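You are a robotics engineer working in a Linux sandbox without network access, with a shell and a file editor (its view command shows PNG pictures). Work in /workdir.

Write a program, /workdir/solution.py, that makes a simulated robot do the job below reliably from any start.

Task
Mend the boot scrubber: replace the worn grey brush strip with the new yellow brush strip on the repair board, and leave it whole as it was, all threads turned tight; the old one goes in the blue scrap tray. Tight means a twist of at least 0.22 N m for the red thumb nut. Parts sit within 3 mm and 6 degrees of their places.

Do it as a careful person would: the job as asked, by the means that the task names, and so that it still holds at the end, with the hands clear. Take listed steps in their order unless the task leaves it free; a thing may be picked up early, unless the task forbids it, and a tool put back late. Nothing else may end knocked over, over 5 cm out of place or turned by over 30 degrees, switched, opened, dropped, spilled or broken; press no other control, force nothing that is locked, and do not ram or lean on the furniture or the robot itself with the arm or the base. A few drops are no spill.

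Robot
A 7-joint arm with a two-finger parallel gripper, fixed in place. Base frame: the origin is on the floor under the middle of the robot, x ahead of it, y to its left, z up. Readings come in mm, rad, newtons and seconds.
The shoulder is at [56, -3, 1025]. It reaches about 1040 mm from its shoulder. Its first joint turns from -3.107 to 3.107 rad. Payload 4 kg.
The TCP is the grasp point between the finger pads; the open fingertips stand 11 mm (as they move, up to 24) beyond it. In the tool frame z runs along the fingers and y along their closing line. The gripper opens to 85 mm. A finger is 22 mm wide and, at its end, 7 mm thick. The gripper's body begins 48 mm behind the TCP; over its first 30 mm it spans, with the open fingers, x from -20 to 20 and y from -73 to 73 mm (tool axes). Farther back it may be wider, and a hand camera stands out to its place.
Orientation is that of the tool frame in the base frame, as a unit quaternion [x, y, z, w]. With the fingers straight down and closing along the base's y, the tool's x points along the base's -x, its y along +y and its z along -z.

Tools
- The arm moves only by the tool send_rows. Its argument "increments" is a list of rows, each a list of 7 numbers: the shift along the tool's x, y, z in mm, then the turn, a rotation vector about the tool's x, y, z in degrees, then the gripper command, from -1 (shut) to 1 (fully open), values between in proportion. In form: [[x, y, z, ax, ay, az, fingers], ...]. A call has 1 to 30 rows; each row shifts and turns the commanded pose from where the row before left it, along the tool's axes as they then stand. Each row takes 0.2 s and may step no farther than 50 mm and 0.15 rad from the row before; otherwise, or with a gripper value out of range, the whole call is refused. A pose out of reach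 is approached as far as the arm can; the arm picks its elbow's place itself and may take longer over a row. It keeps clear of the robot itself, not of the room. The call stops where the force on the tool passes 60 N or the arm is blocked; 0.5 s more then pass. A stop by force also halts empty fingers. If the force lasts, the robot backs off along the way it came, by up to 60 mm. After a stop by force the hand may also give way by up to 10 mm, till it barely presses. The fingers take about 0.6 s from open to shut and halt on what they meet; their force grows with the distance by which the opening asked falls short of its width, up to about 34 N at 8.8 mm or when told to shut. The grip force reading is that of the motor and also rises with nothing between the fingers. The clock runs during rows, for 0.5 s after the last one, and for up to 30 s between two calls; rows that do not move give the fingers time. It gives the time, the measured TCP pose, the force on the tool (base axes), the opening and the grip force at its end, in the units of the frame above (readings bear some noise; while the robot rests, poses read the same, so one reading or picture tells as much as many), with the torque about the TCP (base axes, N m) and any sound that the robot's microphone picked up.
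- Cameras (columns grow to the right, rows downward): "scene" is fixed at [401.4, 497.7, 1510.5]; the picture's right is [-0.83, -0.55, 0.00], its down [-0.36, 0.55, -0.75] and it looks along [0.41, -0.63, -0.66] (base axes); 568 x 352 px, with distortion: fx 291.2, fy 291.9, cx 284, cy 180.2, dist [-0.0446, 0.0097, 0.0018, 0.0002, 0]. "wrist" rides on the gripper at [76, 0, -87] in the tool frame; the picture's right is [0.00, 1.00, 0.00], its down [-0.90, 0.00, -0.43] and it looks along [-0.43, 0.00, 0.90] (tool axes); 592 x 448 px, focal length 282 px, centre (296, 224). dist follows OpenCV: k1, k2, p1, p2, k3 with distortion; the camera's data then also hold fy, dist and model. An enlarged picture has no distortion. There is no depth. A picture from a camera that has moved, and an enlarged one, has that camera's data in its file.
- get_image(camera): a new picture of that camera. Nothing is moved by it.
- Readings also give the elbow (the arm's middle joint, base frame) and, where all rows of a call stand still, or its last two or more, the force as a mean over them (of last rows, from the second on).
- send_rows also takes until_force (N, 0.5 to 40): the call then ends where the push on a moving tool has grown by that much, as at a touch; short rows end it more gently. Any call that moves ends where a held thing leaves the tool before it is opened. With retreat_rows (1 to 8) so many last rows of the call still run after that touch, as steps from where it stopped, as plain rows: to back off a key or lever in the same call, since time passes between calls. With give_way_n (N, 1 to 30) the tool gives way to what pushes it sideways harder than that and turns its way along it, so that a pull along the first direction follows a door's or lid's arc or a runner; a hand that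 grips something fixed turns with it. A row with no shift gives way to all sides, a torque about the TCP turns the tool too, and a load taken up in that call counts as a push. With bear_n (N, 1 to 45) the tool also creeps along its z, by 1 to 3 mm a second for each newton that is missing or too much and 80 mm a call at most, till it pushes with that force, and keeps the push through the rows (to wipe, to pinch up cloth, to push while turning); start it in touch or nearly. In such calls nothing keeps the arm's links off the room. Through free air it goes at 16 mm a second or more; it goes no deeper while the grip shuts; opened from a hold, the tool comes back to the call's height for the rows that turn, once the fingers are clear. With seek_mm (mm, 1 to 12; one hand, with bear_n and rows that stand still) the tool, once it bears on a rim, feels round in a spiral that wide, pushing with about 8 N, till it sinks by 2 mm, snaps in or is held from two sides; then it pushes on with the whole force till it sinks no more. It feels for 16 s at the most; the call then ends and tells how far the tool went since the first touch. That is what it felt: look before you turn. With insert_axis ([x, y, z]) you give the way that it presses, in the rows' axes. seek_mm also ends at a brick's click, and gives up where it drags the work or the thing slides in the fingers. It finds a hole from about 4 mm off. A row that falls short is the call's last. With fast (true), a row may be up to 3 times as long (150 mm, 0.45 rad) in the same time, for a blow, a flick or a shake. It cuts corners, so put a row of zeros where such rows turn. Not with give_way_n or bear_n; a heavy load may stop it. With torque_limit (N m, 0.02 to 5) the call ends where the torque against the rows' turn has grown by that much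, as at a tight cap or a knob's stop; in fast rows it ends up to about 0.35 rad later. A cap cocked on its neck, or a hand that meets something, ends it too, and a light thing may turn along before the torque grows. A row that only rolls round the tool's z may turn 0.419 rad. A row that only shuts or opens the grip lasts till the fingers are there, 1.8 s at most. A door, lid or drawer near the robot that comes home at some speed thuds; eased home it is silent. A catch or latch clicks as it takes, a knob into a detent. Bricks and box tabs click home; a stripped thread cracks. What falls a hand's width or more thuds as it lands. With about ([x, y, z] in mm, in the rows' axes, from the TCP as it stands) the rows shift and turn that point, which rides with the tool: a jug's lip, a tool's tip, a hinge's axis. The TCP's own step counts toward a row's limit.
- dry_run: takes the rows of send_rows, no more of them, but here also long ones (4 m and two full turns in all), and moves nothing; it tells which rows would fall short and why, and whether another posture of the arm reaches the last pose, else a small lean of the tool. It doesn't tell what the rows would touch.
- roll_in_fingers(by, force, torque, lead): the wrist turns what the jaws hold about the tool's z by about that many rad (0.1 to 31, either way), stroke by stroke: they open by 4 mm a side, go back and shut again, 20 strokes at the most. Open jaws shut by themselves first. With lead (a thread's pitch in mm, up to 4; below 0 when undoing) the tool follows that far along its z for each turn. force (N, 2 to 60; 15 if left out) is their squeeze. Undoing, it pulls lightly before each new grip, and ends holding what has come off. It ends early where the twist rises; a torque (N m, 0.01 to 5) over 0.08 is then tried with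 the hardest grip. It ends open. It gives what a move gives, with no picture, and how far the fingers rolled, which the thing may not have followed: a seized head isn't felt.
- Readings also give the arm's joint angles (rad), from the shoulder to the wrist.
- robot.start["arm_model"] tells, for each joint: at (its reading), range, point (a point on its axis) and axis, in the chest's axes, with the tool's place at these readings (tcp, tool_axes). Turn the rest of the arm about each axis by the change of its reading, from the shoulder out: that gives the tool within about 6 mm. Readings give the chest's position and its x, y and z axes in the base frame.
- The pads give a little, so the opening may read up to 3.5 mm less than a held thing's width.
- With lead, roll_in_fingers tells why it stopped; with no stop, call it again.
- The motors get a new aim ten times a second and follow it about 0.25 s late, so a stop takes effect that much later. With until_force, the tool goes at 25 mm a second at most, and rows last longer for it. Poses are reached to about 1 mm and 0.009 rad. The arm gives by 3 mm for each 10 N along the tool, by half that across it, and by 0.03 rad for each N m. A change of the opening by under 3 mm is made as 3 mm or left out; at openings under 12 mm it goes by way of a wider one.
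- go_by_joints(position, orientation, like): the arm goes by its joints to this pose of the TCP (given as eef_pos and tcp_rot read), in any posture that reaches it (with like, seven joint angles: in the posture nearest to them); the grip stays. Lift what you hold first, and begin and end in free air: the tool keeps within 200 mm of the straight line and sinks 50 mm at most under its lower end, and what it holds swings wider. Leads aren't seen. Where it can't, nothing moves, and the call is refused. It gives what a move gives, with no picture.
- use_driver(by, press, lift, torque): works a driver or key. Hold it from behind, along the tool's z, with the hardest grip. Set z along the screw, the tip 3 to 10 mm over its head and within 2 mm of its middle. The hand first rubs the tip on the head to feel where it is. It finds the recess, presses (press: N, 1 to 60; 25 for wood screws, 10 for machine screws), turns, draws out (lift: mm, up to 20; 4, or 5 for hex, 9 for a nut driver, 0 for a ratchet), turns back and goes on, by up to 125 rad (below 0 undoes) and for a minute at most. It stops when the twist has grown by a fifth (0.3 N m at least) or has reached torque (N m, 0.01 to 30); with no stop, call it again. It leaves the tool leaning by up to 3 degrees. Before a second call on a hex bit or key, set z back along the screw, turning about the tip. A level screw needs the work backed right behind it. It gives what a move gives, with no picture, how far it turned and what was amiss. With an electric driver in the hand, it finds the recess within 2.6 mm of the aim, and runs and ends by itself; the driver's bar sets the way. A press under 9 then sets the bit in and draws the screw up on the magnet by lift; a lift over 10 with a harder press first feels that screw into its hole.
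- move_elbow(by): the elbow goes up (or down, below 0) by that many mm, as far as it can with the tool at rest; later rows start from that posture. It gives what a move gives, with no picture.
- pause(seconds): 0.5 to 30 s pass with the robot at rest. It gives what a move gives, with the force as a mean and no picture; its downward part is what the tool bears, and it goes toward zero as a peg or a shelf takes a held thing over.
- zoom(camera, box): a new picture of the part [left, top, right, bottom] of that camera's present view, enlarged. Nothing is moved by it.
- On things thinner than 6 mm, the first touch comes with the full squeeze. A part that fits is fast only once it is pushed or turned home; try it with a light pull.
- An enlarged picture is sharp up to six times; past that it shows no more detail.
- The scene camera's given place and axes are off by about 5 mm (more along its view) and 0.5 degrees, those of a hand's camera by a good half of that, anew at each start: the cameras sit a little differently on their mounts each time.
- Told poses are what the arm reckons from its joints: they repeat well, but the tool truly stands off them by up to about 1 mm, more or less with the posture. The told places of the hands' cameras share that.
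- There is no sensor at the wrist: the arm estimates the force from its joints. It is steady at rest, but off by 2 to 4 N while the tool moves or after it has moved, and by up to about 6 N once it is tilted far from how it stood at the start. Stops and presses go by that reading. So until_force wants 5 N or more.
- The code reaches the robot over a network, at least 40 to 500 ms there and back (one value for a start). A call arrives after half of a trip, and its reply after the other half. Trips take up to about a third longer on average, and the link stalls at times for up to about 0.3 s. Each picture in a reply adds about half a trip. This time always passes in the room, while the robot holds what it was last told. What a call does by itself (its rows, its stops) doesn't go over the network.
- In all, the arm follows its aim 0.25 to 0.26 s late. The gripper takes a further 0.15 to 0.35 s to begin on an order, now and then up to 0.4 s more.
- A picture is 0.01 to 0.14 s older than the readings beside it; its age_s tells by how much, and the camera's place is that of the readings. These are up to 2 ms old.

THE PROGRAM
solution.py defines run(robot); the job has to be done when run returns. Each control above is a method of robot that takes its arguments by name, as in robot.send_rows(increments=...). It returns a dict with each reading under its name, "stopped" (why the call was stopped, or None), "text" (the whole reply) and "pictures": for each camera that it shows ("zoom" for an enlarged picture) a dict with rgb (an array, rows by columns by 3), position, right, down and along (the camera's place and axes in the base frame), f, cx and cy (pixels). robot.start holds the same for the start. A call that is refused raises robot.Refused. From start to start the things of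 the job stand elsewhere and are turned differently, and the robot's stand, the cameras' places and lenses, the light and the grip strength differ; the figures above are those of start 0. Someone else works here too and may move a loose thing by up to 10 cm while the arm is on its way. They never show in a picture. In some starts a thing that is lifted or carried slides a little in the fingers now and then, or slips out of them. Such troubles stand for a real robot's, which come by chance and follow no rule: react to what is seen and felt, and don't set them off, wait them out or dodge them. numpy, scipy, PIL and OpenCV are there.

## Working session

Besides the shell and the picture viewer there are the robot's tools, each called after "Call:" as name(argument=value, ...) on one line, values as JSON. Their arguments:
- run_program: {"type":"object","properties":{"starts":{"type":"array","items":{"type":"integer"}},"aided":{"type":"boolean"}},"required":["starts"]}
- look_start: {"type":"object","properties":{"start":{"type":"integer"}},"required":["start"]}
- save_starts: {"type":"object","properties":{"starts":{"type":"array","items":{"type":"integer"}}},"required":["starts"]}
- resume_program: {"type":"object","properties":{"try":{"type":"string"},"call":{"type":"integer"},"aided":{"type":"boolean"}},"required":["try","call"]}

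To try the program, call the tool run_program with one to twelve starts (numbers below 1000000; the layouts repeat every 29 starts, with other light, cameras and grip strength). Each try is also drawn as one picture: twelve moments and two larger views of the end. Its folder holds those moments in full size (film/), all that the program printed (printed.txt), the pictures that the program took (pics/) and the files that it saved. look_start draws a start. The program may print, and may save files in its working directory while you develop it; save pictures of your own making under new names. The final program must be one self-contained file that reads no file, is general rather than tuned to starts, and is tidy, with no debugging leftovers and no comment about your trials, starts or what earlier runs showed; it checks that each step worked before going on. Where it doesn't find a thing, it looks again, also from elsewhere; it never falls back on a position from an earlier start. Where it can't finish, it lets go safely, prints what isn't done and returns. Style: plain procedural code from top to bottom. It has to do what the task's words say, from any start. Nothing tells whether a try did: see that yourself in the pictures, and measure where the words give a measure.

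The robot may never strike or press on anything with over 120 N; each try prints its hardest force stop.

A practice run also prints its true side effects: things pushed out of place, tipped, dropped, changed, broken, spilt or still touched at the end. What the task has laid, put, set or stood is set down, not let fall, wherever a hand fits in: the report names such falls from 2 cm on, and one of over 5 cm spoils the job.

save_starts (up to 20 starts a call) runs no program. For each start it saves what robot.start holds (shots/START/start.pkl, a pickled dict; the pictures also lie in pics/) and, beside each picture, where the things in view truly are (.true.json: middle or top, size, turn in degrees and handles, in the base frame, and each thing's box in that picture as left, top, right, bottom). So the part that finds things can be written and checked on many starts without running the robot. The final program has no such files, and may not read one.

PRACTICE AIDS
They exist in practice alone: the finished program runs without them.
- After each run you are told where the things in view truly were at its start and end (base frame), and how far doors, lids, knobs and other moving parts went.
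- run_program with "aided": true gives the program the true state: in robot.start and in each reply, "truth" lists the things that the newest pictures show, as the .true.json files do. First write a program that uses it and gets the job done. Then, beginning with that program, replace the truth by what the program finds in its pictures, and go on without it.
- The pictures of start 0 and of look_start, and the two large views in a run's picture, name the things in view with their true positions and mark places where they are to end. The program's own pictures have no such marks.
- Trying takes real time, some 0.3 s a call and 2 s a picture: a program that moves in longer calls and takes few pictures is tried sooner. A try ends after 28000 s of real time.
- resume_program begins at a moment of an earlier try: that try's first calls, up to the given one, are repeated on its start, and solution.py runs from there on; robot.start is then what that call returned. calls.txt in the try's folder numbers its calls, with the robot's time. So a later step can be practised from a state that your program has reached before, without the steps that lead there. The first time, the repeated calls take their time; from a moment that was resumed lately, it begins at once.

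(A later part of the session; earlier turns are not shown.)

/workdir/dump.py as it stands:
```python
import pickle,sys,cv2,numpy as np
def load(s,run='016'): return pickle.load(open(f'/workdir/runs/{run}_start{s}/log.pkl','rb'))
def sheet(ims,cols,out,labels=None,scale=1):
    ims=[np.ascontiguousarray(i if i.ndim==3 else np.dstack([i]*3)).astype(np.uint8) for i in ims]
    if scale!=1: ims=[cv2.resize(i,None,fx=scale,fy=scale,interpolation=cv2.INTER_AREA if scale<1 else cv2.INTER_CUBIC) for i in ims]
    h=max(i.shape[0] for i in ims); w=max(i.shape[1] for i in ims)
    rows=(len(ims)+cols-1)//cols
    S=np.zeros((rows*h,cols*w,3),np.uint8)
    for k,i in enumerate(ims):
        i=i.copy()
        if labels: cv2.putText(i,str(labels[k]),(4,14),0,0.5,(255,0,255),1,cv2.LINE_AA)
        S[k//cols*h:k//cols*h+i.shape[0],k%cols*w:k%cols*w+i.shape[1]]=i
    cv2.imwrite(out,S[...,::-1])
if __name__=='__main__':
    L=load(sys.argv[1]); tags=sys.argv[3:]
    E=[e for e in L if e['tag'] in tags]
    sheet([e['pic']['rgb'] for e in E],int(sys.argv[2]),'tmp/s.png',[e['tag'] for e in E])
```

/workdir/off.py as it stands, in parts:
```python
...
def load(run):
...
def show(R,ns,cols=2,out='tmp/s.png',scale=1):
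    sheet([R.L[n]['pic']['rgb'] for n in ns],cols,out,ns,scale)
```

```bash
cd /workdir; sed -n 800,1120p core.py; cat devwrap.py; cat tv.sh; cat mk.sh
```

```text
    return pose is not None


def release(job):
    part, job.held = job.held, None
    set_fingers(job, part.opening)
    rise(job)


def pick_up(job, part):
    reach_for(job, part)
    if part.kind == "nut" and on_seat(job, part):
        unscrew(job, part)
    else:
        grip(job, part)
        take_hold(job, part)
    rise(job)


def tool_for(job, target):
    """The tool pose that holds the part at the target, with room for the fingers and little roll."""
    part = job.held
    turns = {"nut": range(0, 360, 15), "strip": (0, 180), "brush": (0,)}[part.kind]
    tools = [target @ pose_at(0, turn) @ np.linalg.inv(job.in_hand) for turn in turns]
    if part.kind == "nut":
        return max(tools, key=lambda tool: min(hand_room(job, part, tool), 8) - 0.03 * abs(heading(job, tool)))
    return min(tools, key=lambda tool: abs(heading(job, tool)))


def set_down(job, target):
    """Lowers the held part onto the target and lets go; tells whether it met the ground there."""
    tool = tool_for(job, target)
    travel(job, tool)
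    measure_hold(job)
    tool = tool_for(job, target)
    travel(job, tool)
    if lower(job, raised(tool, -8), force=6.0) > 16:
        rise(job)
        return False
    release(job)
    return True


def park(job):
    """Sets the held part down on bare board, well clear of everything else."""
    part = job.held
    yaw = yaw_of(job.frame.pose @ part.seat)
    xs, ys = (np.linspace(min(box[axis][0] for box in part.boxes), max(box[axis][1] for box in part.boxes), count)
              for axis, count in ((0, 11), (1, 3)))
    room = np.minimum(job.bare_room, room_for(job.spots, others(job, part))).astype(np.float32)
    reach = np.linalg.norm(job.spots[..., :2] - job.shoulder[:2], axis=-1)
    wish = apply(job.frame.pose, (-165, part.seat[1, 3] / 2, 0) if part.kind == "nut" else (-45, 0, 0))
    margin = np.full(room.shape, 38.0)
    for x, y, _ in apply(pose_at(0, yaw), list(product(xs, ys, [0]))) / 4.0:
        margin = np.minimum(margin, cv2.warpAffine(room, np.float32([[1, 0, -y], [0, 1, -x]]), room.shape[::-1]))
    score = np.where((margin > 8) & (reach > 330) & (reach < 790),
                     margin - 0.06 * np.linalg.norm(job.spots - wish, axis=-1), -np.inf)
    for _ in range(3):
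        place = job.spots[np.unravel_index(np.argmax(score), score.shape)]
        if np.isfinite(score.max()) and set_down(job, pose_at(place + part.height * UP, yaw)):
            return
        score[np.linalg.norm(job.spots - place, axis=-1) < 60] = -np.inf
    raise RuntimeError(f"there is no free place for the {part.name}")


def handle(job, part, put):
    """Picks the part up and puts it, starting over after a slip, a miss or a failed check."""
    for _ in range(6):
        try:
            pick_up(job, part)
            if put(job, part):
                return
            if job.held:
                park(job)
        except LookupError as mishap:
            print(f"Trying again: {mishap}.")
            set_fingers(job, part.opening)
    raise RuntimeError(f"the {part.name} couldn't be put in its place")


# ---------------------------------------------------------------- the thumb nuts

def regrip(job, nut, wrist):
    """Opens, rolls the wrist to this heading, centres on the nut and grips it again."""
    set_fingers(job, nut.opening)
    roll(job, heading(job, tool_pose(job)) - wrist)
    pose = measure(job, nut, level(nut.pose))
    if pose is None or apart(pose, nut.pose) > 5:
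        raise LookupError(f"the {nut.name} isn't on its stud")
    nut.pose = pose
    settle(job, hand_over(pose_at(pose[:3, 3] + nut.rise * UP, yaw_of(tool_pose(job)))), 0.9)
    grip(job, nut)


def height_over_seat(job, part):
    return part.pose[2, 3] - seat_of(job, part)[2, 3]


def unscrew(job, nut):
    """Turns the nut until a light pull lifts it off its stud."""
    for _ in range(20):
        regrip(job, nut, -HALF_STROKE)
        take_hold(job, nut)
        roll(job, -2 * HALF_STROKE, THREAD_PITCH)
        if height_over_seat(job, nut) > THREAD_LENGTH - 0.5:
            before = job.reply["eef_pos"][2]
            stopped = send(job, [[0, 0, -1.25, 0, 0, 0]] * 4, until_force=7)
            if job.reply["eef_pos"][2] > before + 2.5:
                return
            if not stopped:
                send(job, [[0, 0, 5, 0, 0, 0]])
        job.held = None
    raise RuntimeError(f"the {nut.name} won't come off")


def measure_stud(job, nut):
    """The middle of the stud's tip, from its outline against the side brush; None if not seen."""
    tip = raised(seat_of(job, nut), STUD_TOP - NUT_TOP - 1)
    view = look(job, tip[:3, 3], 15)
    towards = view.camera[:3, 3] - tip[:3, 3]
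    yaw = np.degrees(np.arctan2(towards[1], towards[0]))
    stencil = [("wood", -2, (-2, 2), (-2, 2)), ("wood", 1, (-6, -3.5), (-3, 3))] + mirrored("wood", 0.5, (-2, 2), (4.5, 7))
    pose, score = search(view, stencil, tip[:3, 3], 6, [yaw], 0.25)
    pose, share = fit_edges(view, [hole_edge("tan", 3.0, 24, span=150)], pose, 1.2, FLAT * [1, 1, 0, 0, 0, 0])
    return pose[:3, 3] + UP if score > 0.5 and share > 0.7 else None


def start_nut(job, nut):
    """Sets the held nut onto its stud; tells whether it has sunk onto the tip."""
    for _ in range(4):
        travel(job, hand_over(seat_of(job, nut) @ pose_at((-25, 0, 0))))
        tip = measure_stud(job, nut)
        if tip is None:
            find_frame(job)
            continue
        if not measure_hold(job) or tilt_of(job.in_hand) > 4:
            return False
        foot = apply(job.in_hand, -nut.height * UP)
        tool = hand_over(pose_at(tip, HALF_STROKE - heading(job, pose_at(tip)))) @ pose_at(-foot)
        go(job, raised(tool, 9))
        go(job, raised(tool, 3))
        settle(job, raised(tool, 3))
        if lower(job, raised(tool, -7), force=6.0) > 5:
            feel_in(job)
        if -6 < job.reply["eef_pos"][2] - tool[2, 3] < -2:
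            return True
    return False


def screw_on(job, nut):
    """Puts the held nut on its stud and turns it tight."""
    if not start_nut(job, nut):
        return False
    send(job, [[0, 0, 0.7, 0, 0, 0]])
    roll(job, 2 * HALF_STROKE, THREAD_PITCH)
    job.held = None
    for _ in range(20):
        regrip(job, nut, HALF_STROKE)
        if roll(job, 2 * HALF_STROKE, THREAD_PITCH, torque_limit=TWIST_LIMIT):
            # A tight nut is down on the side brush and stops a short turn from a fresh grip as well.
            regrip(job, nut, 30)
            if roll(job, 60, step=7.0, torque_limit=TWIST_LIMIT) and height_over_seat(job, nut) < 1.5:
                set_fingers(job, nut.opening)
                rise(job)
                return True
    set_fingers(job, nut.opening)
    return False


# ---------------------------------------------------------------- the strips and side brushes

def put_aside(job, part):
    park(job)
    return True


def put_in_tray(job, strip):
    """Lays the held strip in the middle of the scrap tray and checks that it lies there."""
    tray = job.tray
    for _ in range(5):
        target = raised(tray.pose, 4 + strip.height - tray.height)
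        travel(job, tool_for(job, target))
        measure_hold(job)
        lower(job, raised(tool_for(job, target), tray.height + 12))
        pose = measure(job, tray, tray.pose)
        if pose is not None and apart(pose, tray.pose, tray.length) < 6:
            break
        find(job, tray)
    else:
        return False
    if lower(job, raised(tool_for(job, target), -8), force=6.0) > 16:
        return False
    strip.seat = None
    release(job)
    find(job, tray)
    pose = measure(job, strip, level(strip.pose))
    return pose is not None and np.all(np.abs(apply(np.linalg.inv(tray.pose), pose[:3, 3])) < (25, 22, 15))


def sight_frame(job, part):
    """Measures the frame from over the held part's seat, with the load out of the way."""
    for _ in range(3):
        aside = (0, 60, 0) if part.kind == "brush" else (0, 0, 0)
        travel(job, tool_for(job, seat_of(job, part) @ pose_at(aside)))
        if measure_frame(job):
            return
        find_frame(job)
    raise RuntimeError("the scrubber's frame can't be seen well enough")


def line_up(job, target, height):
    """Brings the held part to this height over the target, allowing for how it sits in the fingers."""
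    lower(job, raised(tool_for(job, target), height + 7))
    measure_hold(job)
    tool = tool_for(job, target)
    lower(job, raised(tool, height))
    settle(job, raised(tool, height))
    return tool


def slide_on_brush(job, target):
    """Lowers the held side brush down its stud and past the frame's wall."""
    tool = line_up(job, target, STUD_TOP - STRIP_TOP + 3)
    over_wall = raised(tool, WALL_TOP - STRIP_TOP + 3)
    if lower(job, over_wall) > 3:
        feel_in(job)
    else:
        settle(job, over_wall)
    lower(job, raised(tool, -4))


def slide_in_strip(job, target):
    """Lowers the held strip between the walls and then the lugs; it tips if an end catches."""
    strip = job.held
    for edge in (WALL_TOP, LUG_TOP):
        gate = edge - (STRIP_TOP - strip.height)
        tool = line_up(job, target, gate + 3)
        lower(job, raised(tool, gate - 9))
        measure_hold(job)
        if tilt_of(strip.pose) > 1.5 or height_over_seat(job, strip) > gate - 3:
            return


def sits_right(job, part):
    """Looks whether the part lies flat and square in its seat."""
    pose = measure(job, part, part.pose)
    if pose is None:
        return False
    part.pose = pose
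    return apart(pose, turned_like(part, seat_of(job, part), pose), part.length) < 2.6


def put_in_seat(job, part):
    """Fits the held strip into its slot, or the side brush onto its stud."""
    nudge = np.zeros(3)
    for across, turn in [(0, 0), (0, 0), (0.8, 0.4), (-0.8, -0.4), (0.8, -0.4), (-0.8, 0.4)]:
        sight_frame(job, part)
        target = pose_at(nudge) @ seat_of(job, part) @ pose_at((0, across, 0), turn)
        travel(job, tool_for(job, target))
        (slide_on_brush if part.kind == "brush" else slide_in_strip)(job, target)
        if sits_right(job, part):
            release(job)
            return sits_right(job, part)
        if tilt_of(part.pose) > 1.5:
            nudge -= 0.6 * np.sign(part.pose[2, 0]) * level(part.pose)[:3, 0]  # away from the end that caught
    return False


def check_whole(job):
    """Looks once more at everything that was put back."""
    for part in job.brushes:
        travel(job, level(part.pose) @ choose_grasp(job, part))
        if not sits_right(job, part):
            raise RuntimeError(f"the {part.name} doesn't sit right")


def let_go(job):
    """Sets down whatever is still held and takes the hand up, clear of the work."""
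    if job.frame is None:
        return
    try:
        if job.held:
            park(job)
    except (RuntimeError, LookupError):
        if job.held:
            lower(job, raised(tool_pose(job), job.frame.pose[2, 3] - job.reply["eef_pos"][2]), force=6.0)
    job.held = None
    set_fingers(job, 50)
    travel(job, hand_over(job.frame.pose @ pose_at((-130, 0, 280)), lean=20))


def run(robot):
    job = SimpleNamespace(robot=robot, reply=robot.start, wrist=robot.start["pictures"]["wrist"], fingers=1.0,
                          mount=np.zeros(6), frame=None, held=None)
    job.camera_in_tool = np.linalg.inv(tool_pose(job)) @ camera_pose(job.wrist)
    job.shoulder = np.array(robot.start["chest position"]) + [60, 0, 0]
    steps = [
        ("find the scrubber, the new strip and the tray", lambda: take_stock(job)),
        ("take off the thumb nuts", lambda: [handle(job, nut, put_aside) for nut in job.nuts]),
        ("take off the side brushes", lambda: [handle(job, brush, put_aside) for brush in job.brushes]),
        ("pick out the worn strip", lambda: pick_out_worn_strip(job)),
        ("lay the worn strip in the scrap tray", lambda: handle(job, job.worn, put_in_tray)),
        ("fit the new strip", lambda: handle(job, job.spare, put_in_seat)),
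        ("put back the side brushes", lambda: [handle(job, brush, put_in_seat) for brush in job.brushes[::-1]]),
        ("screw on and tighten the thumb nuts", lambda: [handle(job, nut, screw_on) for nut in job.nuts]),
        ("check the scrubber", lambda: check_whole(job)),
    ]
    try:
        while steps:
            steps[0][1]()
            steps.pop(0)
        print("The scrubber is mended.")
    except (RuntimeError, robot.Refused) as trouble:
        print(f"Stopped: {trouble}. Not done: {'; '.join(name for name, _ in steps)}.")
    let_go(job)


# ======================= development wrapper (not part of the final program)
import pickle as _pk, time as _t, traceback as _tb, functools as _ft
_F = open('trace.txt', 'w'); _LOG = []; _D = [0]; _N = [0]; _T = {}
def _fmt(x):
    if isinstance(x, np.ndarray) and x.shape == (4, 4):
        e = Rotation.from_matrix(x[:3, :3]).as_euler('ZYX', degrees=True)
        return '<%.1f %.1f %.1f|%.1f %.1f %.1f>' % (*x[:3, 3], *e)
    if isinstance(x, SimpleNamespace): return getattr(x, 'name', '')
    if isinstance(x, np.ndarray): return str(np.round(x, 2).tolist()) if x.size < 12 else ''
    if isinstance(x, (float, np.floating)): return '%.2f' % x
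    if isinstance(x, tuple): return '(' + ','.join(map(_fmt, x)) + ')'
    if isinstance(x, (list, range)): return ''
    if callable(x): return x.__name__
    return str(x)
def _w(*a): print('  ' * _D[0] + ' '.join(map(str, a)), file=_F, flush=True)
def _traced(f, block):
    @_ft.wraps(f)
    def g(*a, **k):
        head = f.__name__ + ' ' + ' '.join(x for x in map(_fmt, a) if x)
        if block: _w('>', head); _D[0] += 1
        try: r = f(*a, **k)
        finally: _D[0] -= block
        if not block: _w(f.__name__, '->', _fmt(r))
        elif r is not None: _w('<', f.__name__, _fmt(r))
        if f.__name__ == 'calibrate' and r: _w('mount', _fmt(a[0].mount), _fmt(a[0].frame.pose))
        if f.__name__ in ('measure', 'spot') and r is not None and _T.get('t'):
            t = min((t for t in _T['t'] if 'centre' in t and a[1].kind in t['name'].replace('brush strip', 'strip')), key=lambda t: np.linalg.norm(np.array(t['centre'][:2]) - r[:2, 3]), default=None)
            if t: _w('   truth', t['centre'], t['yaw'], t['tilt'], t['foot_top_z'])
        return r
    return g
for _n in '''take_stock survey calibrate map_board find find_frame measure_frame measure pick_out_worn_strip handle pick_up reach_for settle lower
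 sight_scrubber line_up slide_on_brush slide_in_strip feel_in regrip unscrew start_nut screw_on measure_stud park set_down put_in_tray put_in_seat slide_home sits_right sight_frame check_whole let_go spot stand_up'''.split():
    if _n in globals(): globals()[_n] = _traced(globals()[_n], 1)
for _n in 'search fit_edges choose_grasp'.split(): globals()[_n] = _traced(globals()[_n], 0)
class _Proxy:
    def __init__(s, r): s.r = r; s.start = r.start; s.Refused = r.Refused; s.last = r.start
    def __getattr__(s, name):
        def call(**k):
            _N[0] += 1
            r = getattr(s.r, name)(**k)
            if r.get('pictures') and 'truth' in r: _T['t'] = r['truth']
            if 'eef_pos' in r:
                s.last = r; p = pose_at(r['eef_pos']); p[:3, :3] = Rotation.from_quat(r['tcp_rot']).as_matrix() @ np.diag([1., -1, -1])
                inc = np.array(k.get('increments', [[0] * 7]))
                ex = [x[:70] for x in r['text'].split('\n') if not x.startswith(('time', 'eef', 'tcp', 'force', 'ft_', 'opening', 'grasp', 'joint', 'elbow', 'chest', 'mean f', 'truth'))]
                _w('#%d t%.0f' % (_N[0], r['time']), 'n%d' % len(inc), np.round(inc[:, :6].sum(0), 1).tolist(), _fmt(p), 'F', r['force'], 'T', r['ft_torque'], 'o', r['opening'], 'j7 %.2f' % r['joint angles'][6], *ex)
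            else:
                pic = dict(list(r['pictures'].values())[0]); pic['rgb'] = cv2.imencode('.png', pic['rgb'])[1]
                _LOG.append(dict(n=_N[0], pic=pic, truth=r.get('truth'), reply={q: s.last[q] for q in ('eef_pos', 'tcp_rot', 'opening', 'time')}))
                _w('#%d' % _N[0], name, k.get('box', ''))
            return r
        return call
_run = run
def run(robot):
    p = _Proxy(robot)
    try: _run(p)
    except Exception: _tb.print_exc(limit=-4)
    finally:
        _pk.dump(_LOG, open('log.pkl', 'wb')); print('calls', _N[0], 'time', p.last['time'])
#!/bin/bash
# tv.sh run pattern nth lines
f=runs/$1/trace.txt
a=$(grep -n "$2" $f | sed -n "${3:-1}p" | cut -d: -f1)
tail -n +$a $f | grep -v "choose_g\|> measure [a-z]* \|> lower\|> settle\|< measure\|< spot" | sed -E 's/ n[0-9]+ \[[^]]*\]//; s/ T \[[^]]*\]//; s/ j7 \S+//; s/stopped in row ([0-9]+): the (\w+).*/STOP\1 \2/; s/zoom \[0, 0, 592, 448\]/pic/; s/fit_edges ->/fit/' | tr -s ' ' | awk '/^ (fit|search|truth|< lower)/{printf "%s",$0; next}{printf "\n%s",$0}' | cut -c1-230 | head -${4:-60}; echo
#!/bin/bash
cd /workdir; cat core.py devwrap.py > solution.py; python3 -c "import ast;ast.parse(open('solution.py').read())" && python3 -m pyflakes core.py 2>/dev/null; wc -l core.py
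```

```bash
cd /workdir; grep -n "^> handle\|^  > pick_up\|^  > screw_on\|^  > park\|^  < " runs/022_start4/trace.txt | tail -30; cat runs/022_start4/printed.txt | tail; ./tv.sh 022_start4 "^> handle left thumb nut screw_on" 1 110
```

```text
830:  > pick_up right side brush
863:  > pick_up right side brush
942:  < put_in_seat True
943:> handle right thumb nut screw_on
944:  > pick_up right thumb nut
980:  > screw_on right thumb nut
1135:  < screw_on True
1136:> handle left thumb nut screw_on
1137:  > pick_up left thumb nut
1203:  > screw_on left thumb nut
1207:  > pick_up left thumb nut
1261:  > screw_on left thumb nut
1343:  < screw_on False
1344:  > park 
1362:  > pick_up left thumb nut
1397:  > screw_on left thumb nut
1488:  < screw_on False
1489:  > park 
1507:  > pick_up left thumb nut
1541:  > screw_on left thumb nut
1632:  < screw_on False
1633:  > park 
1651:  > pick_up left thumb nut
1686:  > screw_on left thumb nut
1776:  < screw_on False
1777:  > park 
1791:  > pick_up left thumb nut
1827:  > screw_on left thumb nut
1909:  < screw_on False
1910:  > park 
Trying again: the right side brush slipped out of the fingers.
Trying again: the left thumb nut slipped out of the fingers.
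Trying again: the left thumb nut slipped out of the fingers.
Stopped: the left thumb nut couldn't be put in its place. Not done: screw on and tighten the thumb nuts; check the scrubber.
calls 707 time 1301.2

> handle left thumb nut screw_on
 > pick_up left thumb nut
 > reach_for left thumb nut
 #416 t780 <699.9 -284.8 918.0|-20.7 -0.1 0.0> F [-0.4, -0.2, 3.9] o 46.0
 #417 t783 <539.7 -142.0 917.7|-14.9 0.1 0.1> F [-1.6, -1.1, -0.6] o 46.0
 #418 zoom [244, 152, 345, 228] search -> (<539.8 -140.8 777.2|0.0 0.0 0.0>,0.93) fit (<539.2 -140.8 776.8|0.0 -0.1 -0.1>,1.00) truth [539.0, -141.0, 767.0] 141.0 0 [759.0, 776.0]
 #419 t784 <539.7 -140.9 918.8|-14.9 -0.4 0.2> F [-0.5, -0.8, 1.2] o 46.0
 #420 t790 <539.4 -140.7 807.9|-14.9 0.2 -0.4> F [-2.3, -1.1, 2.4] o 46.0 < lower 0.11
 #421 zoom [240, 223, 349, 305] search -> (<551.2 -152.8 776.8|0.0 0.0 0.0>,-0.43) fit (<551.2 -152.8 776.8|0.0 0.0 0.0>,0.00)
 > find left thumb nut
 #422 t792 <538.8 -140.4 918.1|-14.9 0.1 -0.4> F [-1.8, 0.5, 1.8] o 46.0
 #423 t794 <489.1 -141.6 960.5|0.1 -19.6 0.2> F [0.9, -2.7, 0.6] o 46.0
 #424 pic
 > spot left thumb nut [539.22, -140.79, 776.79] 200 search -> (<522.2 -192.8 777.1|0.0 0.0 0.0>,0.76) search -> (<526.2 -175.8 875.4|0.0 0.0 0.0>,0.32)
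 #425 zoom [296, 168, 396, 244] search -> (<522.2 -192.8 777.1|0.0 0.0 0.0>,0.89) fit (<522.0 -193.3 776.2|-0.0 0.1 -0.6>,1.00) truth [522.0, -194.0, 767.0] 144.0 0 [759.0, 776.0] truth [522.0, -194.0, 767.0] 144.0 0 [759.0, 776.0
 #426 t796 <522.8 -193.3 917.8|-29.9 -0.4 0.1> F [-1.6, -2.4, 3.1] o 46.0
 #427 zoom [246, 155, 346, 231] search -> (<522.0 -192.8 776.2|0.0 0.0 0.0>,0.93) fit (<521.9 -193.0 776.9|-0.0 -0.1 0.0>,1.00) truth [522.0, -194.0, 767.0] 144.0 0 [759.0, 776.0]
 #428 t798 <521.7 -192.7 918.0|-29.9 -0.1 -0.1> F [-1.5, -2.5, 1.9] o 46.0
 #429 t803 <521.3 -192.8 808.3|-29.9 0.4 -0.2> F [-1.2, -1.8, 1.2] o 46.0 < lower 0.40
 #430 zoom [239, 221, 349, 304] search -> (<521.9 -193.0 776.9|0.0 0.0 0.0>,0.93) fit (<521.9 -193.2 777.0|-0.0 0.0 -0.1>,1.00) truth [522.0, -194.0, 767.0] 144.0 0 [759.0, 776.0]
 #431 t806 <522.1 -193.5 786.0|-30.4 0.2 0.4> F [-0.6, -2.3, 2.2] o 46.0 < lower -0.02
 #432 zoom [230, 246, 358, 343] search -> (<521.9 -192.7 777.0|0.0 0.0 0.0>,0.89) fit (<521.7 -193.1 777.0|-0.0 -0.1 0.1>,1.00) truth [522.0, -194.0, 767.0] 144.0 0 [759.0, 776.0]
 #433 t808 <522.2 -193.5 785.4|-30.4 0.1 0.4> F [0.6, -0.7, 2.2] o 34.0
 #434 t811 <522.2 -192.4 918.9|-30.4 0.1 0.4> F [-0.3, -0.8, 0.6] o 34.0
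 > screw_on left thumb nut
 > start_nut left thumb nut
 #435 t813 <620.7 -129.8 917.4|-10.6 0.3 -0.4> F [-0.6, -1.5, 2.3] o 0.0 heard: thud STOP5 held
 #436 t814 <620.7 -129.6 917.3|-10.6 0.3 -0.4> F [-0.2, -1.4, 2.2] o 46.0
 > pick_up left thumb nut
 > reach_for left thumb nut
 #437 t815 <620.7 -129.6 917.4|-10.6 0.3 -0.4> F [-0.2, -1.5, 2.2] o 46.0
 #438 t816 <619.5 -129.8 917.7|-10.0 0.0 0.0> F [0.0, -2.1, 1.3] o 46.0
 #439 zoom [229, 245, 358, 342] search -> (<632.0 -137.2 909.0|0.0 0.0 0.0>,-0.07) fit (<622.1 -136.8 894.5|-0.6 -26.4 2.5>,0.50)
 > find left thumb nut
 #440 t818 <570.8 -129.9 960.3|0.0 -20.0 -0.2> F [0.9, -1.8, 0.5] o 46.0
 #441 pic
 > spot left thumb nut [620.05, -129.69, 908.99] 200 search -> (<542.0 -126.7 777.1|0.0 0.0 0.0>,0.77) search -> (<567.0 -127.7 875.4|0.0 0.0 0.0>,0.33)
 #442 zoom [241, 229, 341, 305] search -> (<542.0 -126.2 777.1|0.0 0.0 0.0>,0.92) fit (<541.9 -126.2 776.8|0.0 -0.2 -0.6>,1.00) truth [542.0, -127.0, 767.0] -40.0 180 [759.0, 776.0] truth [542.0, -127.0, 767.0] -40.0 180 [759.0, 7
 #443 t821 <541.9 -126.3 918.4|-15.2 0.0 0.2> F [1.1, -0.7, 3.1] o 46.0
 #444 zoom [245, 152, 346, 228] search -> (<542.4 -126.2 776.8|0.0 0.0 0.0>,0.92) fit (<542.3 -126.3 777.9|-0.0 -0.2 0.2>,1.00) truth [542.0, -127.0, 767.0] -40.0 180 [759.0, 776.0]
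 #445 t822 <541.9 -125.8 917.9|-14.9 -0.0 -0.1> F [0.9, -1.6, 2.1] o 46.0
 #446 t828 <541.9 -125.8 807.6|-14.9 -0.0 -0.1> F [-1.2, -0.7, 2.0] o 46.0 < lower -1.29
 #447 zoom [240, 223, 350, 307] search -> (<542.8 -126.3 777.9|0.0 0.0 0.0>,0.87) fit (<542.3 -126.3 777.7|0.0 0.1 0.1>,1.00) truth [542.0, -127.0, 767.0] -40.0 180 [759.0, 776.0]
 #448 t830 <543.1 -126.5 786.9|-14.9 0.0 0.3> F [-0.7, -0.6, 0.0] o 46.0 < lower 0.24
 #449 zoom [231, 247, 358, 343] search -> (<542.3 -126.3 777.7|0.0 0.0 0.0>,0.78) fit (<542.5 -126.4 778.1|0.0 -0.0 -0.0>,1.00) truth [542.0, -127.0, 767.0] -40.0 180 [759.0, 776.0]
 #450 t832 <543.0 -126.4 786.9|-14.9 0.0 0.3> F [0.5, -0.5, -0.1] o 34.0
 #451 t835 <542.5 -125.8 918.0|-14.9 0.0 0.3> F [0.2, -3.0, -0.6] o 34.0
 > screw_on left thumb nut
 > start_nut left thumb nut
 #452 t836 <676.4 -94.3 918.4|0.2 -0.2 -0.0> F [-0.8, -1.5, 1.1] o 34.0
 > measure_stud left thumb nut
 #453 zoom [246, 163, 346, 239] search -> (<700.5 -94.3 866.1|0.8 0.0 0.0>,1.00) fit (<700.6 -94.8 866.1|0.8 0.0 0.0>,0.79)
 #454 zoom [231, 247, 358, 344] search -> (<676.9 -94.5 909.6|0.0 0.0 0.0>,0.76) fit (<676.0 -94.3 909.0|0.0 0.1 0.1>,1.00) truth [676.0, -95.0, 898.0] -25.0 180 [890.0, 907.0]
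 #455 t841 <700.5 -94.8 901.3|111.0 0.1 0.5> F [-1.1, -2.0, -0.3] o 34.0
 #456 t842 <700.2 -94.3 896.7|111.9 -0.1 -0.2> F [0.8, -1.0, 3.4] o 34.0
 #457 t844 <700.0 -94.0 886.0|111.3 0.2 0.1> F [-0.2, -2.3, 2.5] o 34.0 < lower -0.51
 #458 t845 <700.1 -94.2 918.2|111.3 0.2 0.1> F [-1.2, -2.8, 0.8] o 34.0
 #459 t849 <676.0 -95.0 918.9|0.2 -0.3 0.1> F [0.6, -1.5, 4.1] o 34.0
 > measure_stud left thumb nut
 #460 zoom [244, 162, 345, 238] search -> (<700.8 -93.8 866.1|-0.2 0.0 0.0>,1.00) fit (<700.6 -94.5 866.1|-0.2 0.0 0.0>,0.71)
 #461 zoom [230, 246, 358, 342] search -> (<676.1 -95.0 909.5|0.0 0.0 0.0>,0.76) fit (<675.7 -94.9 909.9|-0.0 -0.2 0.3>,1.00) truth [676.0, -96.0, 899.0] -25.0 180 [891.0, 908.0]
 #462 t853 <700.1 -94.2 901.4|111.6 -0.2 -0.0> F [-1.2, -2.3, 1.8] o 34.0
 #463 t854 <700.7 -94.2 896.5|111.5 -0.2 -0.0> F [-1.1, -3.8, 1.8] o 34.0
 #464 t856 <700.8 -94.5 886.0|111.9 0.1 0.2> F [-0.8, -0.8, 3.3] o 34.0 < lower -0.15
 #465 t857 <700.9 -94.5 918.2|111.9 0.1 0.2> F [0.5, -3.1, -0.6] o 34.0
 #466 t861 <676.4 -94.4 918.4|0.2 -0.1 -0.1> F [-0.6, -1.0, 1.8] o 34.0
 > measure_stud left thumb nut
 #467 zoom [245, 163, 346, 239] search -> (<700.8 -94.0 866.1|0.9 0.0 0.0>,1.00) fit (<700.8 -94.5 866.1|0.9 0.0 0.0>,0.75)
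 #468 zoom [230, 246, 358, 343] search -> (<676.6 -93.8 909.4|0.0 0.0 0.0>,0.76) fit (<676.5 -93.9 909.5|0.0 -0.0 -0.1>,1.00) truth [676.0, -94.0, 899.0] -25.0 180 [890.0, 908.0]
 #469 t866 <701.6 -94.7 901.3|111.3 0.2 0.0> F [0.3, -2.5, 1.7] o 32.9
 #470 t867 <701.3 -94.0 896.3|111.8 -0.3 0.1> F [0.0, -1.1, 1.5] o 32.9
 #471 t868 <700.8 -94.4 893.4|111.8 -0.3 0.1> F [-0.3, -1.7, -0.1] o 32.9 STOP4 force
 #472 t870 <700.7 -94.3 885.2|111.8 -0.3 0.0> F [-3.1, -1.2, 3.1] o 32.9 < lower -0.82
 #473 t871 <702.1 -94.3 918.8|111.8 -0.3 -0.2> F [0.7, -1.1, 0.1] o 32.9
 #474 t875 <675.9 -94.7 918.9|0.1 0.2 -0.1> F [1.0, -1.6, 0.8] o 32.9
 > measure_stud left thumb nut
 #475 zoom [244, 161, 345, 237] search -> (<701.0 -94.0 866.1|0.4 0.0 0.0>,1.00) fit (<700.8 -94.5 866.1|0.4 0.0 0.0>,0.75)
 #476 zoom [229, 245, 357, 342] search -> (<676.9 -94.7 910.0|0.0 0.0 0.0>,0.76) fit (<675.9 -94.5 909.7|0.0 0.5 0.0>,1.00) truth [675.0, -95.0, 899.0] -16.0 180 [891.0, 908.0]
 #477 t880 <700.8 -94.8 902.1|111.3 0.2 -0.3> F [-2.1, -1.3, 1.3] o 32.9
 #478 t881 <701.4 -94.0 896.5|111.8 -0.0 0.2> F [-0.1, 0.5, 2.2] o 32.9
 #479 t882 <701.0 -94.0 893.4|111.8 0.0 0.0> F [-0.1, -1.4, 1.5] o 32.9 STOP4 force
 #480 t884 <700.7 -94.2 892.6|111.8 -0.1 0.1> F [1.3, -2.8, 0.9] o 32.9 STOP3 force < lower 6.24
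 > feel_in 
 #481 t889 <699.1 -93.5 885.1|111.6 0.8 -0.7> F [0.7, -2.7, 2.8] o 32.9 the tool went since the first touch: [-1.6, 0.5, 0.3] stopped in row 2: it sank and bears again, or is held from two sides; 
 < start_nut False
 < screw_on False
 > park 
 > set_down <540.2 -141.5 777.1|0.0 0.0 0.0>
 #482 t891 <699.0 -93.8 918.0|111.6 0.9 -0.6> F [0.1, -0.2, 0.3] o 32.9
 #483 t895 <539.9 -141.5 918.6|-14.7 -0.3 0.0> F [0.3, -1.8, 2.0] o 32.9
 #484 zoom [230, 245, 358, 342] search -> (<540.6 -141.4 909.4|0.0 0.0 0.0>,0.78) fit (<539.9 -141.1 909.4|-0.0 0.0 -0.2>,1.00) truth [540.0, -142.0, 899.0] -30.0 180 [890.0, 908.0]
 #485 t897 <540.0 -141.6 918.5|-14.6 -0.3 0.0> F [0.2, -1.9, 1.9] o 32.9
 #486 t903 <540.3 -141.6 787.0|-14.7 -0.2 0.5> F [-0.7, -2.5, 2.5] o 32.9 STOP29 force
 #487 t904 <540.6 -141.8 786.9|-14.6 -0.3 0.5> F [0.4, -3.1, 2.5] o 32.9 STOP2 force < lower 8.56
 #488 t906 <540.6 -141.7 786.9|-14.6 -0.3 0.5> F [0.5, -2.9, 2.2] o 46.0
 #489 t908 <540.6 -141.0 918.2|-14.6 -0.3 0.5> F [0.8, -0.7, 0.0] o 46.0
 < set_down True
 > pick_up left thumb nut
 > reach_for left thumb nut
 #490 t909 <540.6 -141.1 917.7|-14.6 -0.3 0.5> F [0.8, -0.7, -0.1] o 46.0
 #491 t910 <540.7 -140.9 918.9|-15.1 -0.2 0.0> F [-1.6, -0.4, 0.1] o 46.0
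 #492 zoom [245, 153, 346, 229] search -> (<540.6 -141.3 777.7|0.0 0.0 0.0>,0.92) fit (<540.6 -141.2 777.9|0.0 -0.1 -1.0>,1.00) truth [540.0, -142.0, 767.0] -30.0 180 [759.0, 776.0]
 #493 t912 <540.6 -141.8 917.6|-15.1 0.2 -0.0> F [-1.5, -0.1, 1.2] o 46.0
 #494 t917 <540.7 -142.1 810.1|-15.1 0.2 -0.0> F [-2.1, -1.7, 1.7] o 46.0 < lower 1.19
 #495 zoom [238, 222, 347, 304] search -> (<541.1 -141.2 777.9|0.0 0.0 0.0>,0.88) fit (<540.6 -141.1 777.8|0.0 0.0 0.2>,1.00) truth [540.0, -142.0, 767.0] -30.0 180 [759.0, 776.0]
 #496 t918 <540.5 -141.0 809.0|-15.1 0.2 -0.0> F [-1.5, -0.7, 1.4] o 46.0
 #497 t920 <540.2 -141.6 787.8|-15.1 -0.3 0.0> F [-2.7, -1.1, 2.3] o 46.0 < lower 1.01
 #498 zoom [229, 244, 356, 340] search -> (<541.1 -141.1 777.8|0.0 0.0 0.0>,0.78) fit (<540.6 -141.0 777.7|-0.0 0.1 -0.0>,1.00) truth [540.0, -142.0, 767.0] -30.0 180 [759.0, 776.0]
 #499 t922 <540.3 -141.6 787.9|-15.1 -0.3 0.0> F [-2.2, -1.4, 2.0] o 32.9
```

```bash
cd /workdir; cat off.py; cat reg.py; ls runs | tail -20; ls runs/022_start4
```

```text
"""offline helpers for logs of the dev wrapper"""
import pickle,re,cv2,numpy as np
from types import SimpleNamespace
import core as C
from dump import sheet
def load(run):
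    L=pickle.load(open(f'/workdir/runs/{run}/log.pkl','rb'))
    for e in L:
        e['pic']['rgb']=cv2.imdecode(e['pic']['rgb'],1)
    txt=open(f'/workdir/runs/{run}/trace.txt').read()
    m=re.findall(r'mount (\[.*?\]) <(\S+) (\S+) (\S+)\|(\S+)',txt)
    R=SimpleNamespace(L={e['n']:e for e in L},txt=txt,name=run)
    if m:
        m=m[-1]; R.mount=np.array(eval(m[0])); R.frame=C.pose_at([float(x) for x in m[1:4]],float(m[4]))
    else: R.mount=np.zeros(6)
    g=[int(x) for x in re.findall(r'#(\d+) get_image',txt)]
    R.white=C.white_of(R.L[g[-1] if g else min(R.L)]['pic']['rgb'])
    return R
def job(R,n):
    e=R.L[n]; return SimpleNamespace(white=R.white,mount=R.mount,reply=e['reply'],held=None)
def view(R,n):
    v=C.make_view(job(R,n),R.L[n]['pic']); v.rgb=R.L[n]['pic']['rgb']; return v
def overlay(v,edges,pose,reach=0.8,s=2):
    im=cv2.resize(v.rgb,None,fx=s,fy=s,interpolation=cv2.INTER_CUBIC)
    seen=cv2.resize(v.layers['seen'],None,fx=s,fy=s); im=(im*(0.6+0.4*seen[...,None])).astype(np.uint8)
    t=C.trace_edges(v,edges,pose,reach); px=C.project(v,C.apply(pose,t[:,:3])); miss=np.sum((px-t[:,3:5])*t[:,5:7],1)
    for r,p,m in zip(t,px,miss):
        col=(0,255,0) if r[7] and abs(m)<0.7 else (255,0,0) if r[7] else (255,0,255)
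        cv2.circle(im,tuple(int(round(x)) for x in (p+0.5)*s-0.5),1,col,-1)
    return im,t,miss
def show(R,ns,cols=2,out='tmp/s.png',scale=1):
    sheet([R.L[n]['pic']['rgb'] for n in ns],cols,out,ns,scale)
"""re-run logged measure / measure_frame calls with the present core.py"""
import sys
from off import *
np.set_printoptions(precision=1,suppress=True,linewidth=200)
P=r'<(\S+) (\S+) (\S+)\|(\S+) (\S+) (\S+)>'
def mk(g):
    g=[float(x) for x in g]; p=C.pose_at(g[:3]); p[:3,:3]=C.Rotation.from_euler('ZYX',g[3:],degrees=True).as_matrix(); return p
def fmt(p): return '<%.1f %.1f %.1f|%.1f %.1f %.1f>'%(*p[:3,3],*C.Rotation.from_matrix(p[:3,:3]).as_euler('ZYX',degrees=True))
def cases(R,kind):
    for m in re.finditer(r'> measure ([a-z ]*'+kind+r') '+P+r'(.*)\n *#(\d+) zoom.*\n(?: *search.*\n)? *fit_edges -> \((.*)\)\n(?:.*< measure.*\n *truth (.*))?',R.txt):
        yield m.group(1),mk(m.groups()[1:7]),m.group(8),int(m.group(9)),m.group(10),m.group(11)
if __name__=='__main__':
    kind=sys.argv[1]
    for run in sys.argv[2:]:
        R=load(run)
        part={'strip':C.new_strip('s',None),'brush':C.new_side_brush('b',None)}[kind]
        for name,g,fr,n,old,tr in cases(R,kind):
            p,sh=C.fit_edges(view(R,n),part.edges,g,5.0,C.PINCHED if fr.strip() else C.LOOSE)
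            print(run[4:],n,'H' if fr.strip() else ' ',fmt(p),'%.2f'%sh,'old',old,tr)
017_start3
017_start7
018_start0
019_start0
020_start0
021_start0
021_start3
021_start7
022_start0
022_start1
022_start12
022_start17
022_start22
022_start23
022_start25
022_start26
022_start28
022_start3
022_start4
022_start9
calls.txt
film
film.png
log.pkl
pics
printed.txt
solution.py
trace.txt
```

```bash
cd /workdir; python3 -c "
from off import *
R=load('022_start4')
show(R,[418,432,442,444,449,454],3)
"; grep -n "thumb nut" runs/022_start4/printed.txt | head; cat start0/pics/000_wrist.json | head -50; ls start0/pics shots | head -50
```

```text
2:Trying again: the left thumb nut slipped out of the fingers.
3:Trying again: the left thumb nut slipped out of the fingers.
4:Stopped: the left thumb nut couldn't be put in its place. Not done: screw on and tighten the thumb nuts; check the scrubber.
{"position": [282.8, 113.1, 1240.0], "right": [0.0029, 1.0, 0.0004], "down": [0.9023, -0.0028, 0.4312], "along": [0.4312, -0.0009, -0.9023], "f": 282.1, "cx": 296.0, "cy": 224.0, "age_s": 0.037}shots:
0
1
10
11
12
13
14
15
16
17
18
19
2
20
21
22
23
24
25
26
27
28
29
3
30
31
4
5
58
59
6
7
8
9

start0/pics:
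000_scene.json
000_scene.png
000_wrist.json
000_wrist.png
```

View /workdir/tmp/s.png

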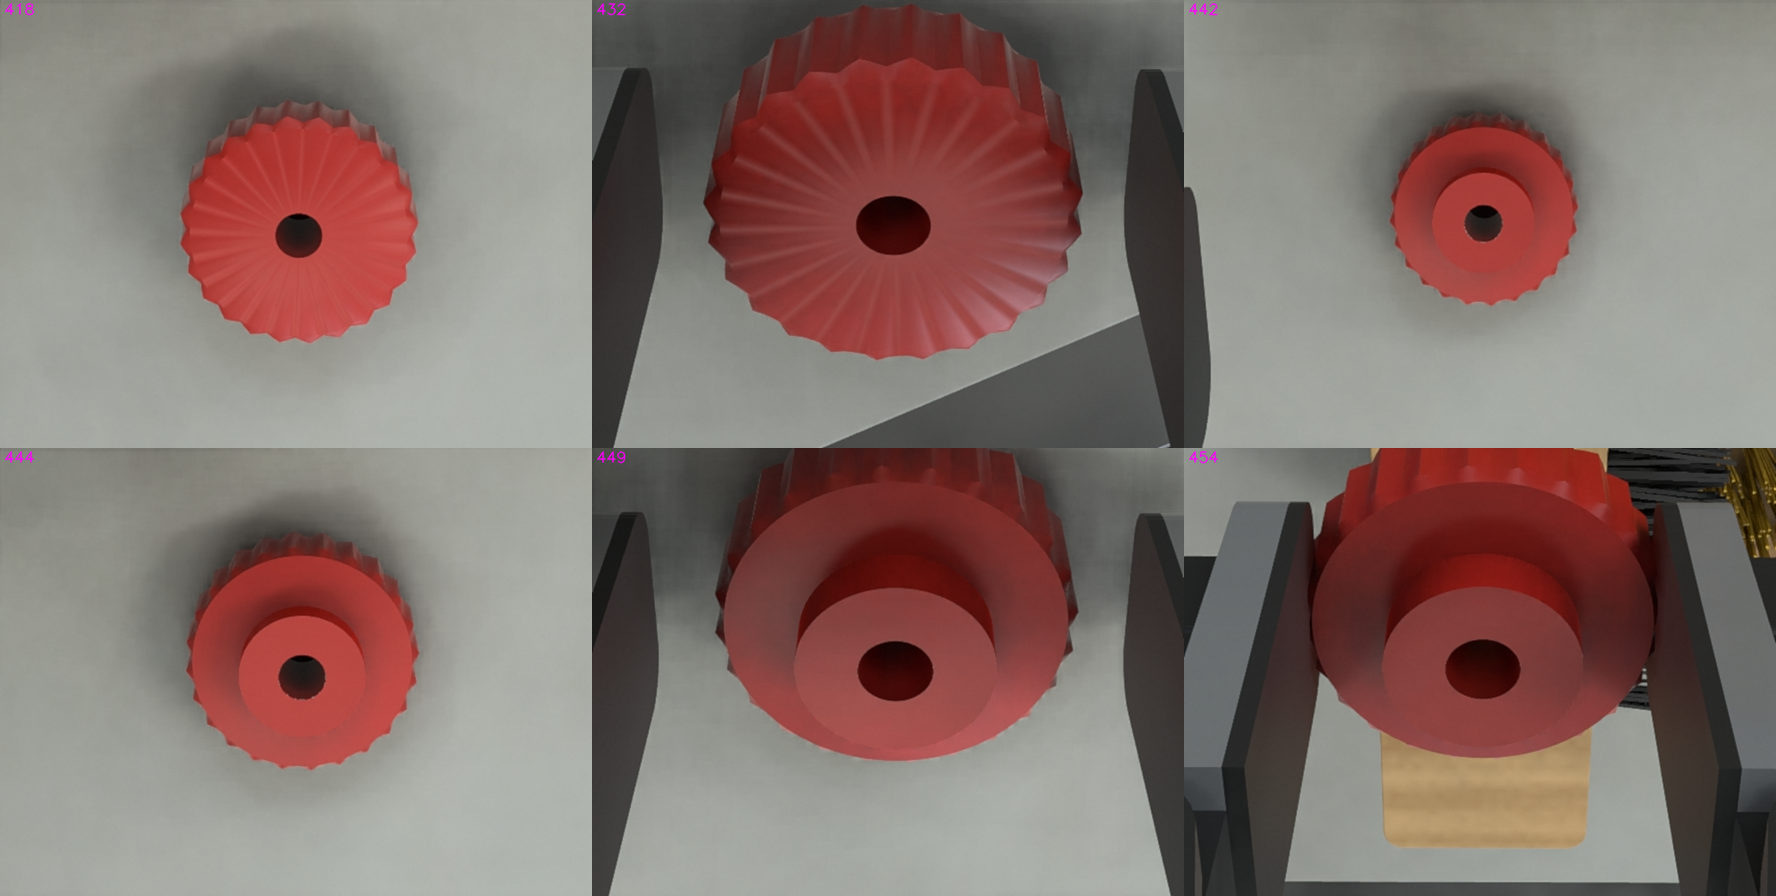

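```bash
cd /workdir; for r in runs/0*; do [ -f $r/trace.txt ] && grep -H -B1 "held thing\|the held\|STOP.*held\|: held" $r/trace.txt | grep "#" | sed -E 's/ T \[[^]]*\]//; s/ j7 \S+//' | tr -s ' '| cut -c1-260; done | head -60; cat runs/022_start{3,17,23,9}/printed.txt
```

```text
runs/022_start17/trace.txt: #179 t437 n29 [-0.3, 0.1, 139.2, 0.2, -0.2, -0.4] <586.8 -14.8 886.9|-29.9 -0.1 0.1> F [1.5, 0.6, -1.0] o 0.0 heard: thud stopped in row 7: the held thing left the tool; the commanded pose is 
runs/022_start23/trace.txt: #195 t363 n28 [-33.4, -0.3, 127.1, 0.2, -0.0, 0.1] <557.4 -332.5 927.5|-0.1 -14.6 0.1> F [0.6, 1.6, 0.5] o 0.0 heard: thud stopped in row 8: the held thing left the tool; the commanded pose is 
runs/022_start23/trace.txt- #205 t375 n1 [0.0, 0.0, 0.0, 0.0, 0.0, 0.0] <556.9 -331.8 841.0|-0.1 -15.2 0.0> F [0.8, -0.3, 0.3] o 30.1
runs/022_start23/trace.txt: #206 t377 n12 [32.3, -0.0, -119.1, 0.0, 0.0, 0.0] <556.4 -331.7 885.8|-0.1 -15.1 -0.1> F [1.0, 1.7, -0.3] o 0.0 stopped in row 5: the held thing left the tool; the commanded pose is 
runs/022_start3/trace.txt: #240 t498 n10 [45.0, -0.7, -89.2, 0.0, 0.0, 0.0] <471.4 -232.7 887.0|-89.8 -27.0 0.1> F [-0.8, 0.2, -0.1] o 25.2 stopped in row 7: the held thing left the tool; the commanded pose is 
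runs/022_start4/trace.txt- #308 t567 n1 [0.0, 0.0, 0.0, 0.0, 0.0, 0.0] <655.6 -382.7 842.5|-0.0 -15.3 0.2> F [-0.1, -1.1, 0.8] o 30.0
runs/022_start4/trace.txt: #309 t569 n12 [32.3, -0.5, -118.3, 0.0, 0.0, 0.0] <655.9 -382.7 908.2|-0.0 -15.4 0.1> F [-0.5, 0.0, 1.2] o 0.0 stopped in row 6: the held thing left the tool; the commanded pose is 
runs/022_start4/trace.txt: #435 t813 n8 [116.4, -137.4, 1.4, -0.5, -0.0, -30.4] <620.7 -129.8 917.4|-10.6 0.3 -0.4> F [-0.6, -1.5, 2.3] o 0.0 heard: thud stopped in row 5: the held thing left the tool; the commanded pose is 
runs/022_start4/trace.txt: #653 t1208 n30 [0.2, 0.2, 142.9, -0.2, 0.0, -0.0] <540.3 -142.6 798.8|-15.2 0.2 -0.4> F [-0.7, -1.2, 2.1] o 19.9 stopped in row 25: the held thing left the tool; the commanded pose is
Trying again: the worn strip slipped out of the fingers.
Stopped: the fingers can't get round the worn strip. Not done: lay the worn strip in the scrap tray; fit the new strip; put back the side brushes; screw on and tighten the thumb nuts; check the scrubber.
calls 325 time 662.5
Trying again: the left thumb nut slipped out of the fingers.
Stopped: there is no free place for the worn strip. Not done: lay the worn strip in the scrap tray; fit the new strip; put back the side brushes; screw on and tighten the thumb nuts; check the scrubber.
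calls 279 time 646.9
Trying again: the right side brush slipped out of the fingers.
Trying again: the right side brush slipped out of the fingers.
Stopped: the worn strip can't be found. Not done: lay the worn strip in the scrap tray; fit the new strip; put back the side brushes; screw on and tighten the thumb nuts; check the scrubber.
calls 299 time 538.2
Stopped: the fingers can't get round the worn strip. Not done: lay the worn strip in the scrap tray; fit the new strip; put back the side brushes; screw on and tighten the thumb nuts; check the scrubber.
calls 333 time 643.8
```

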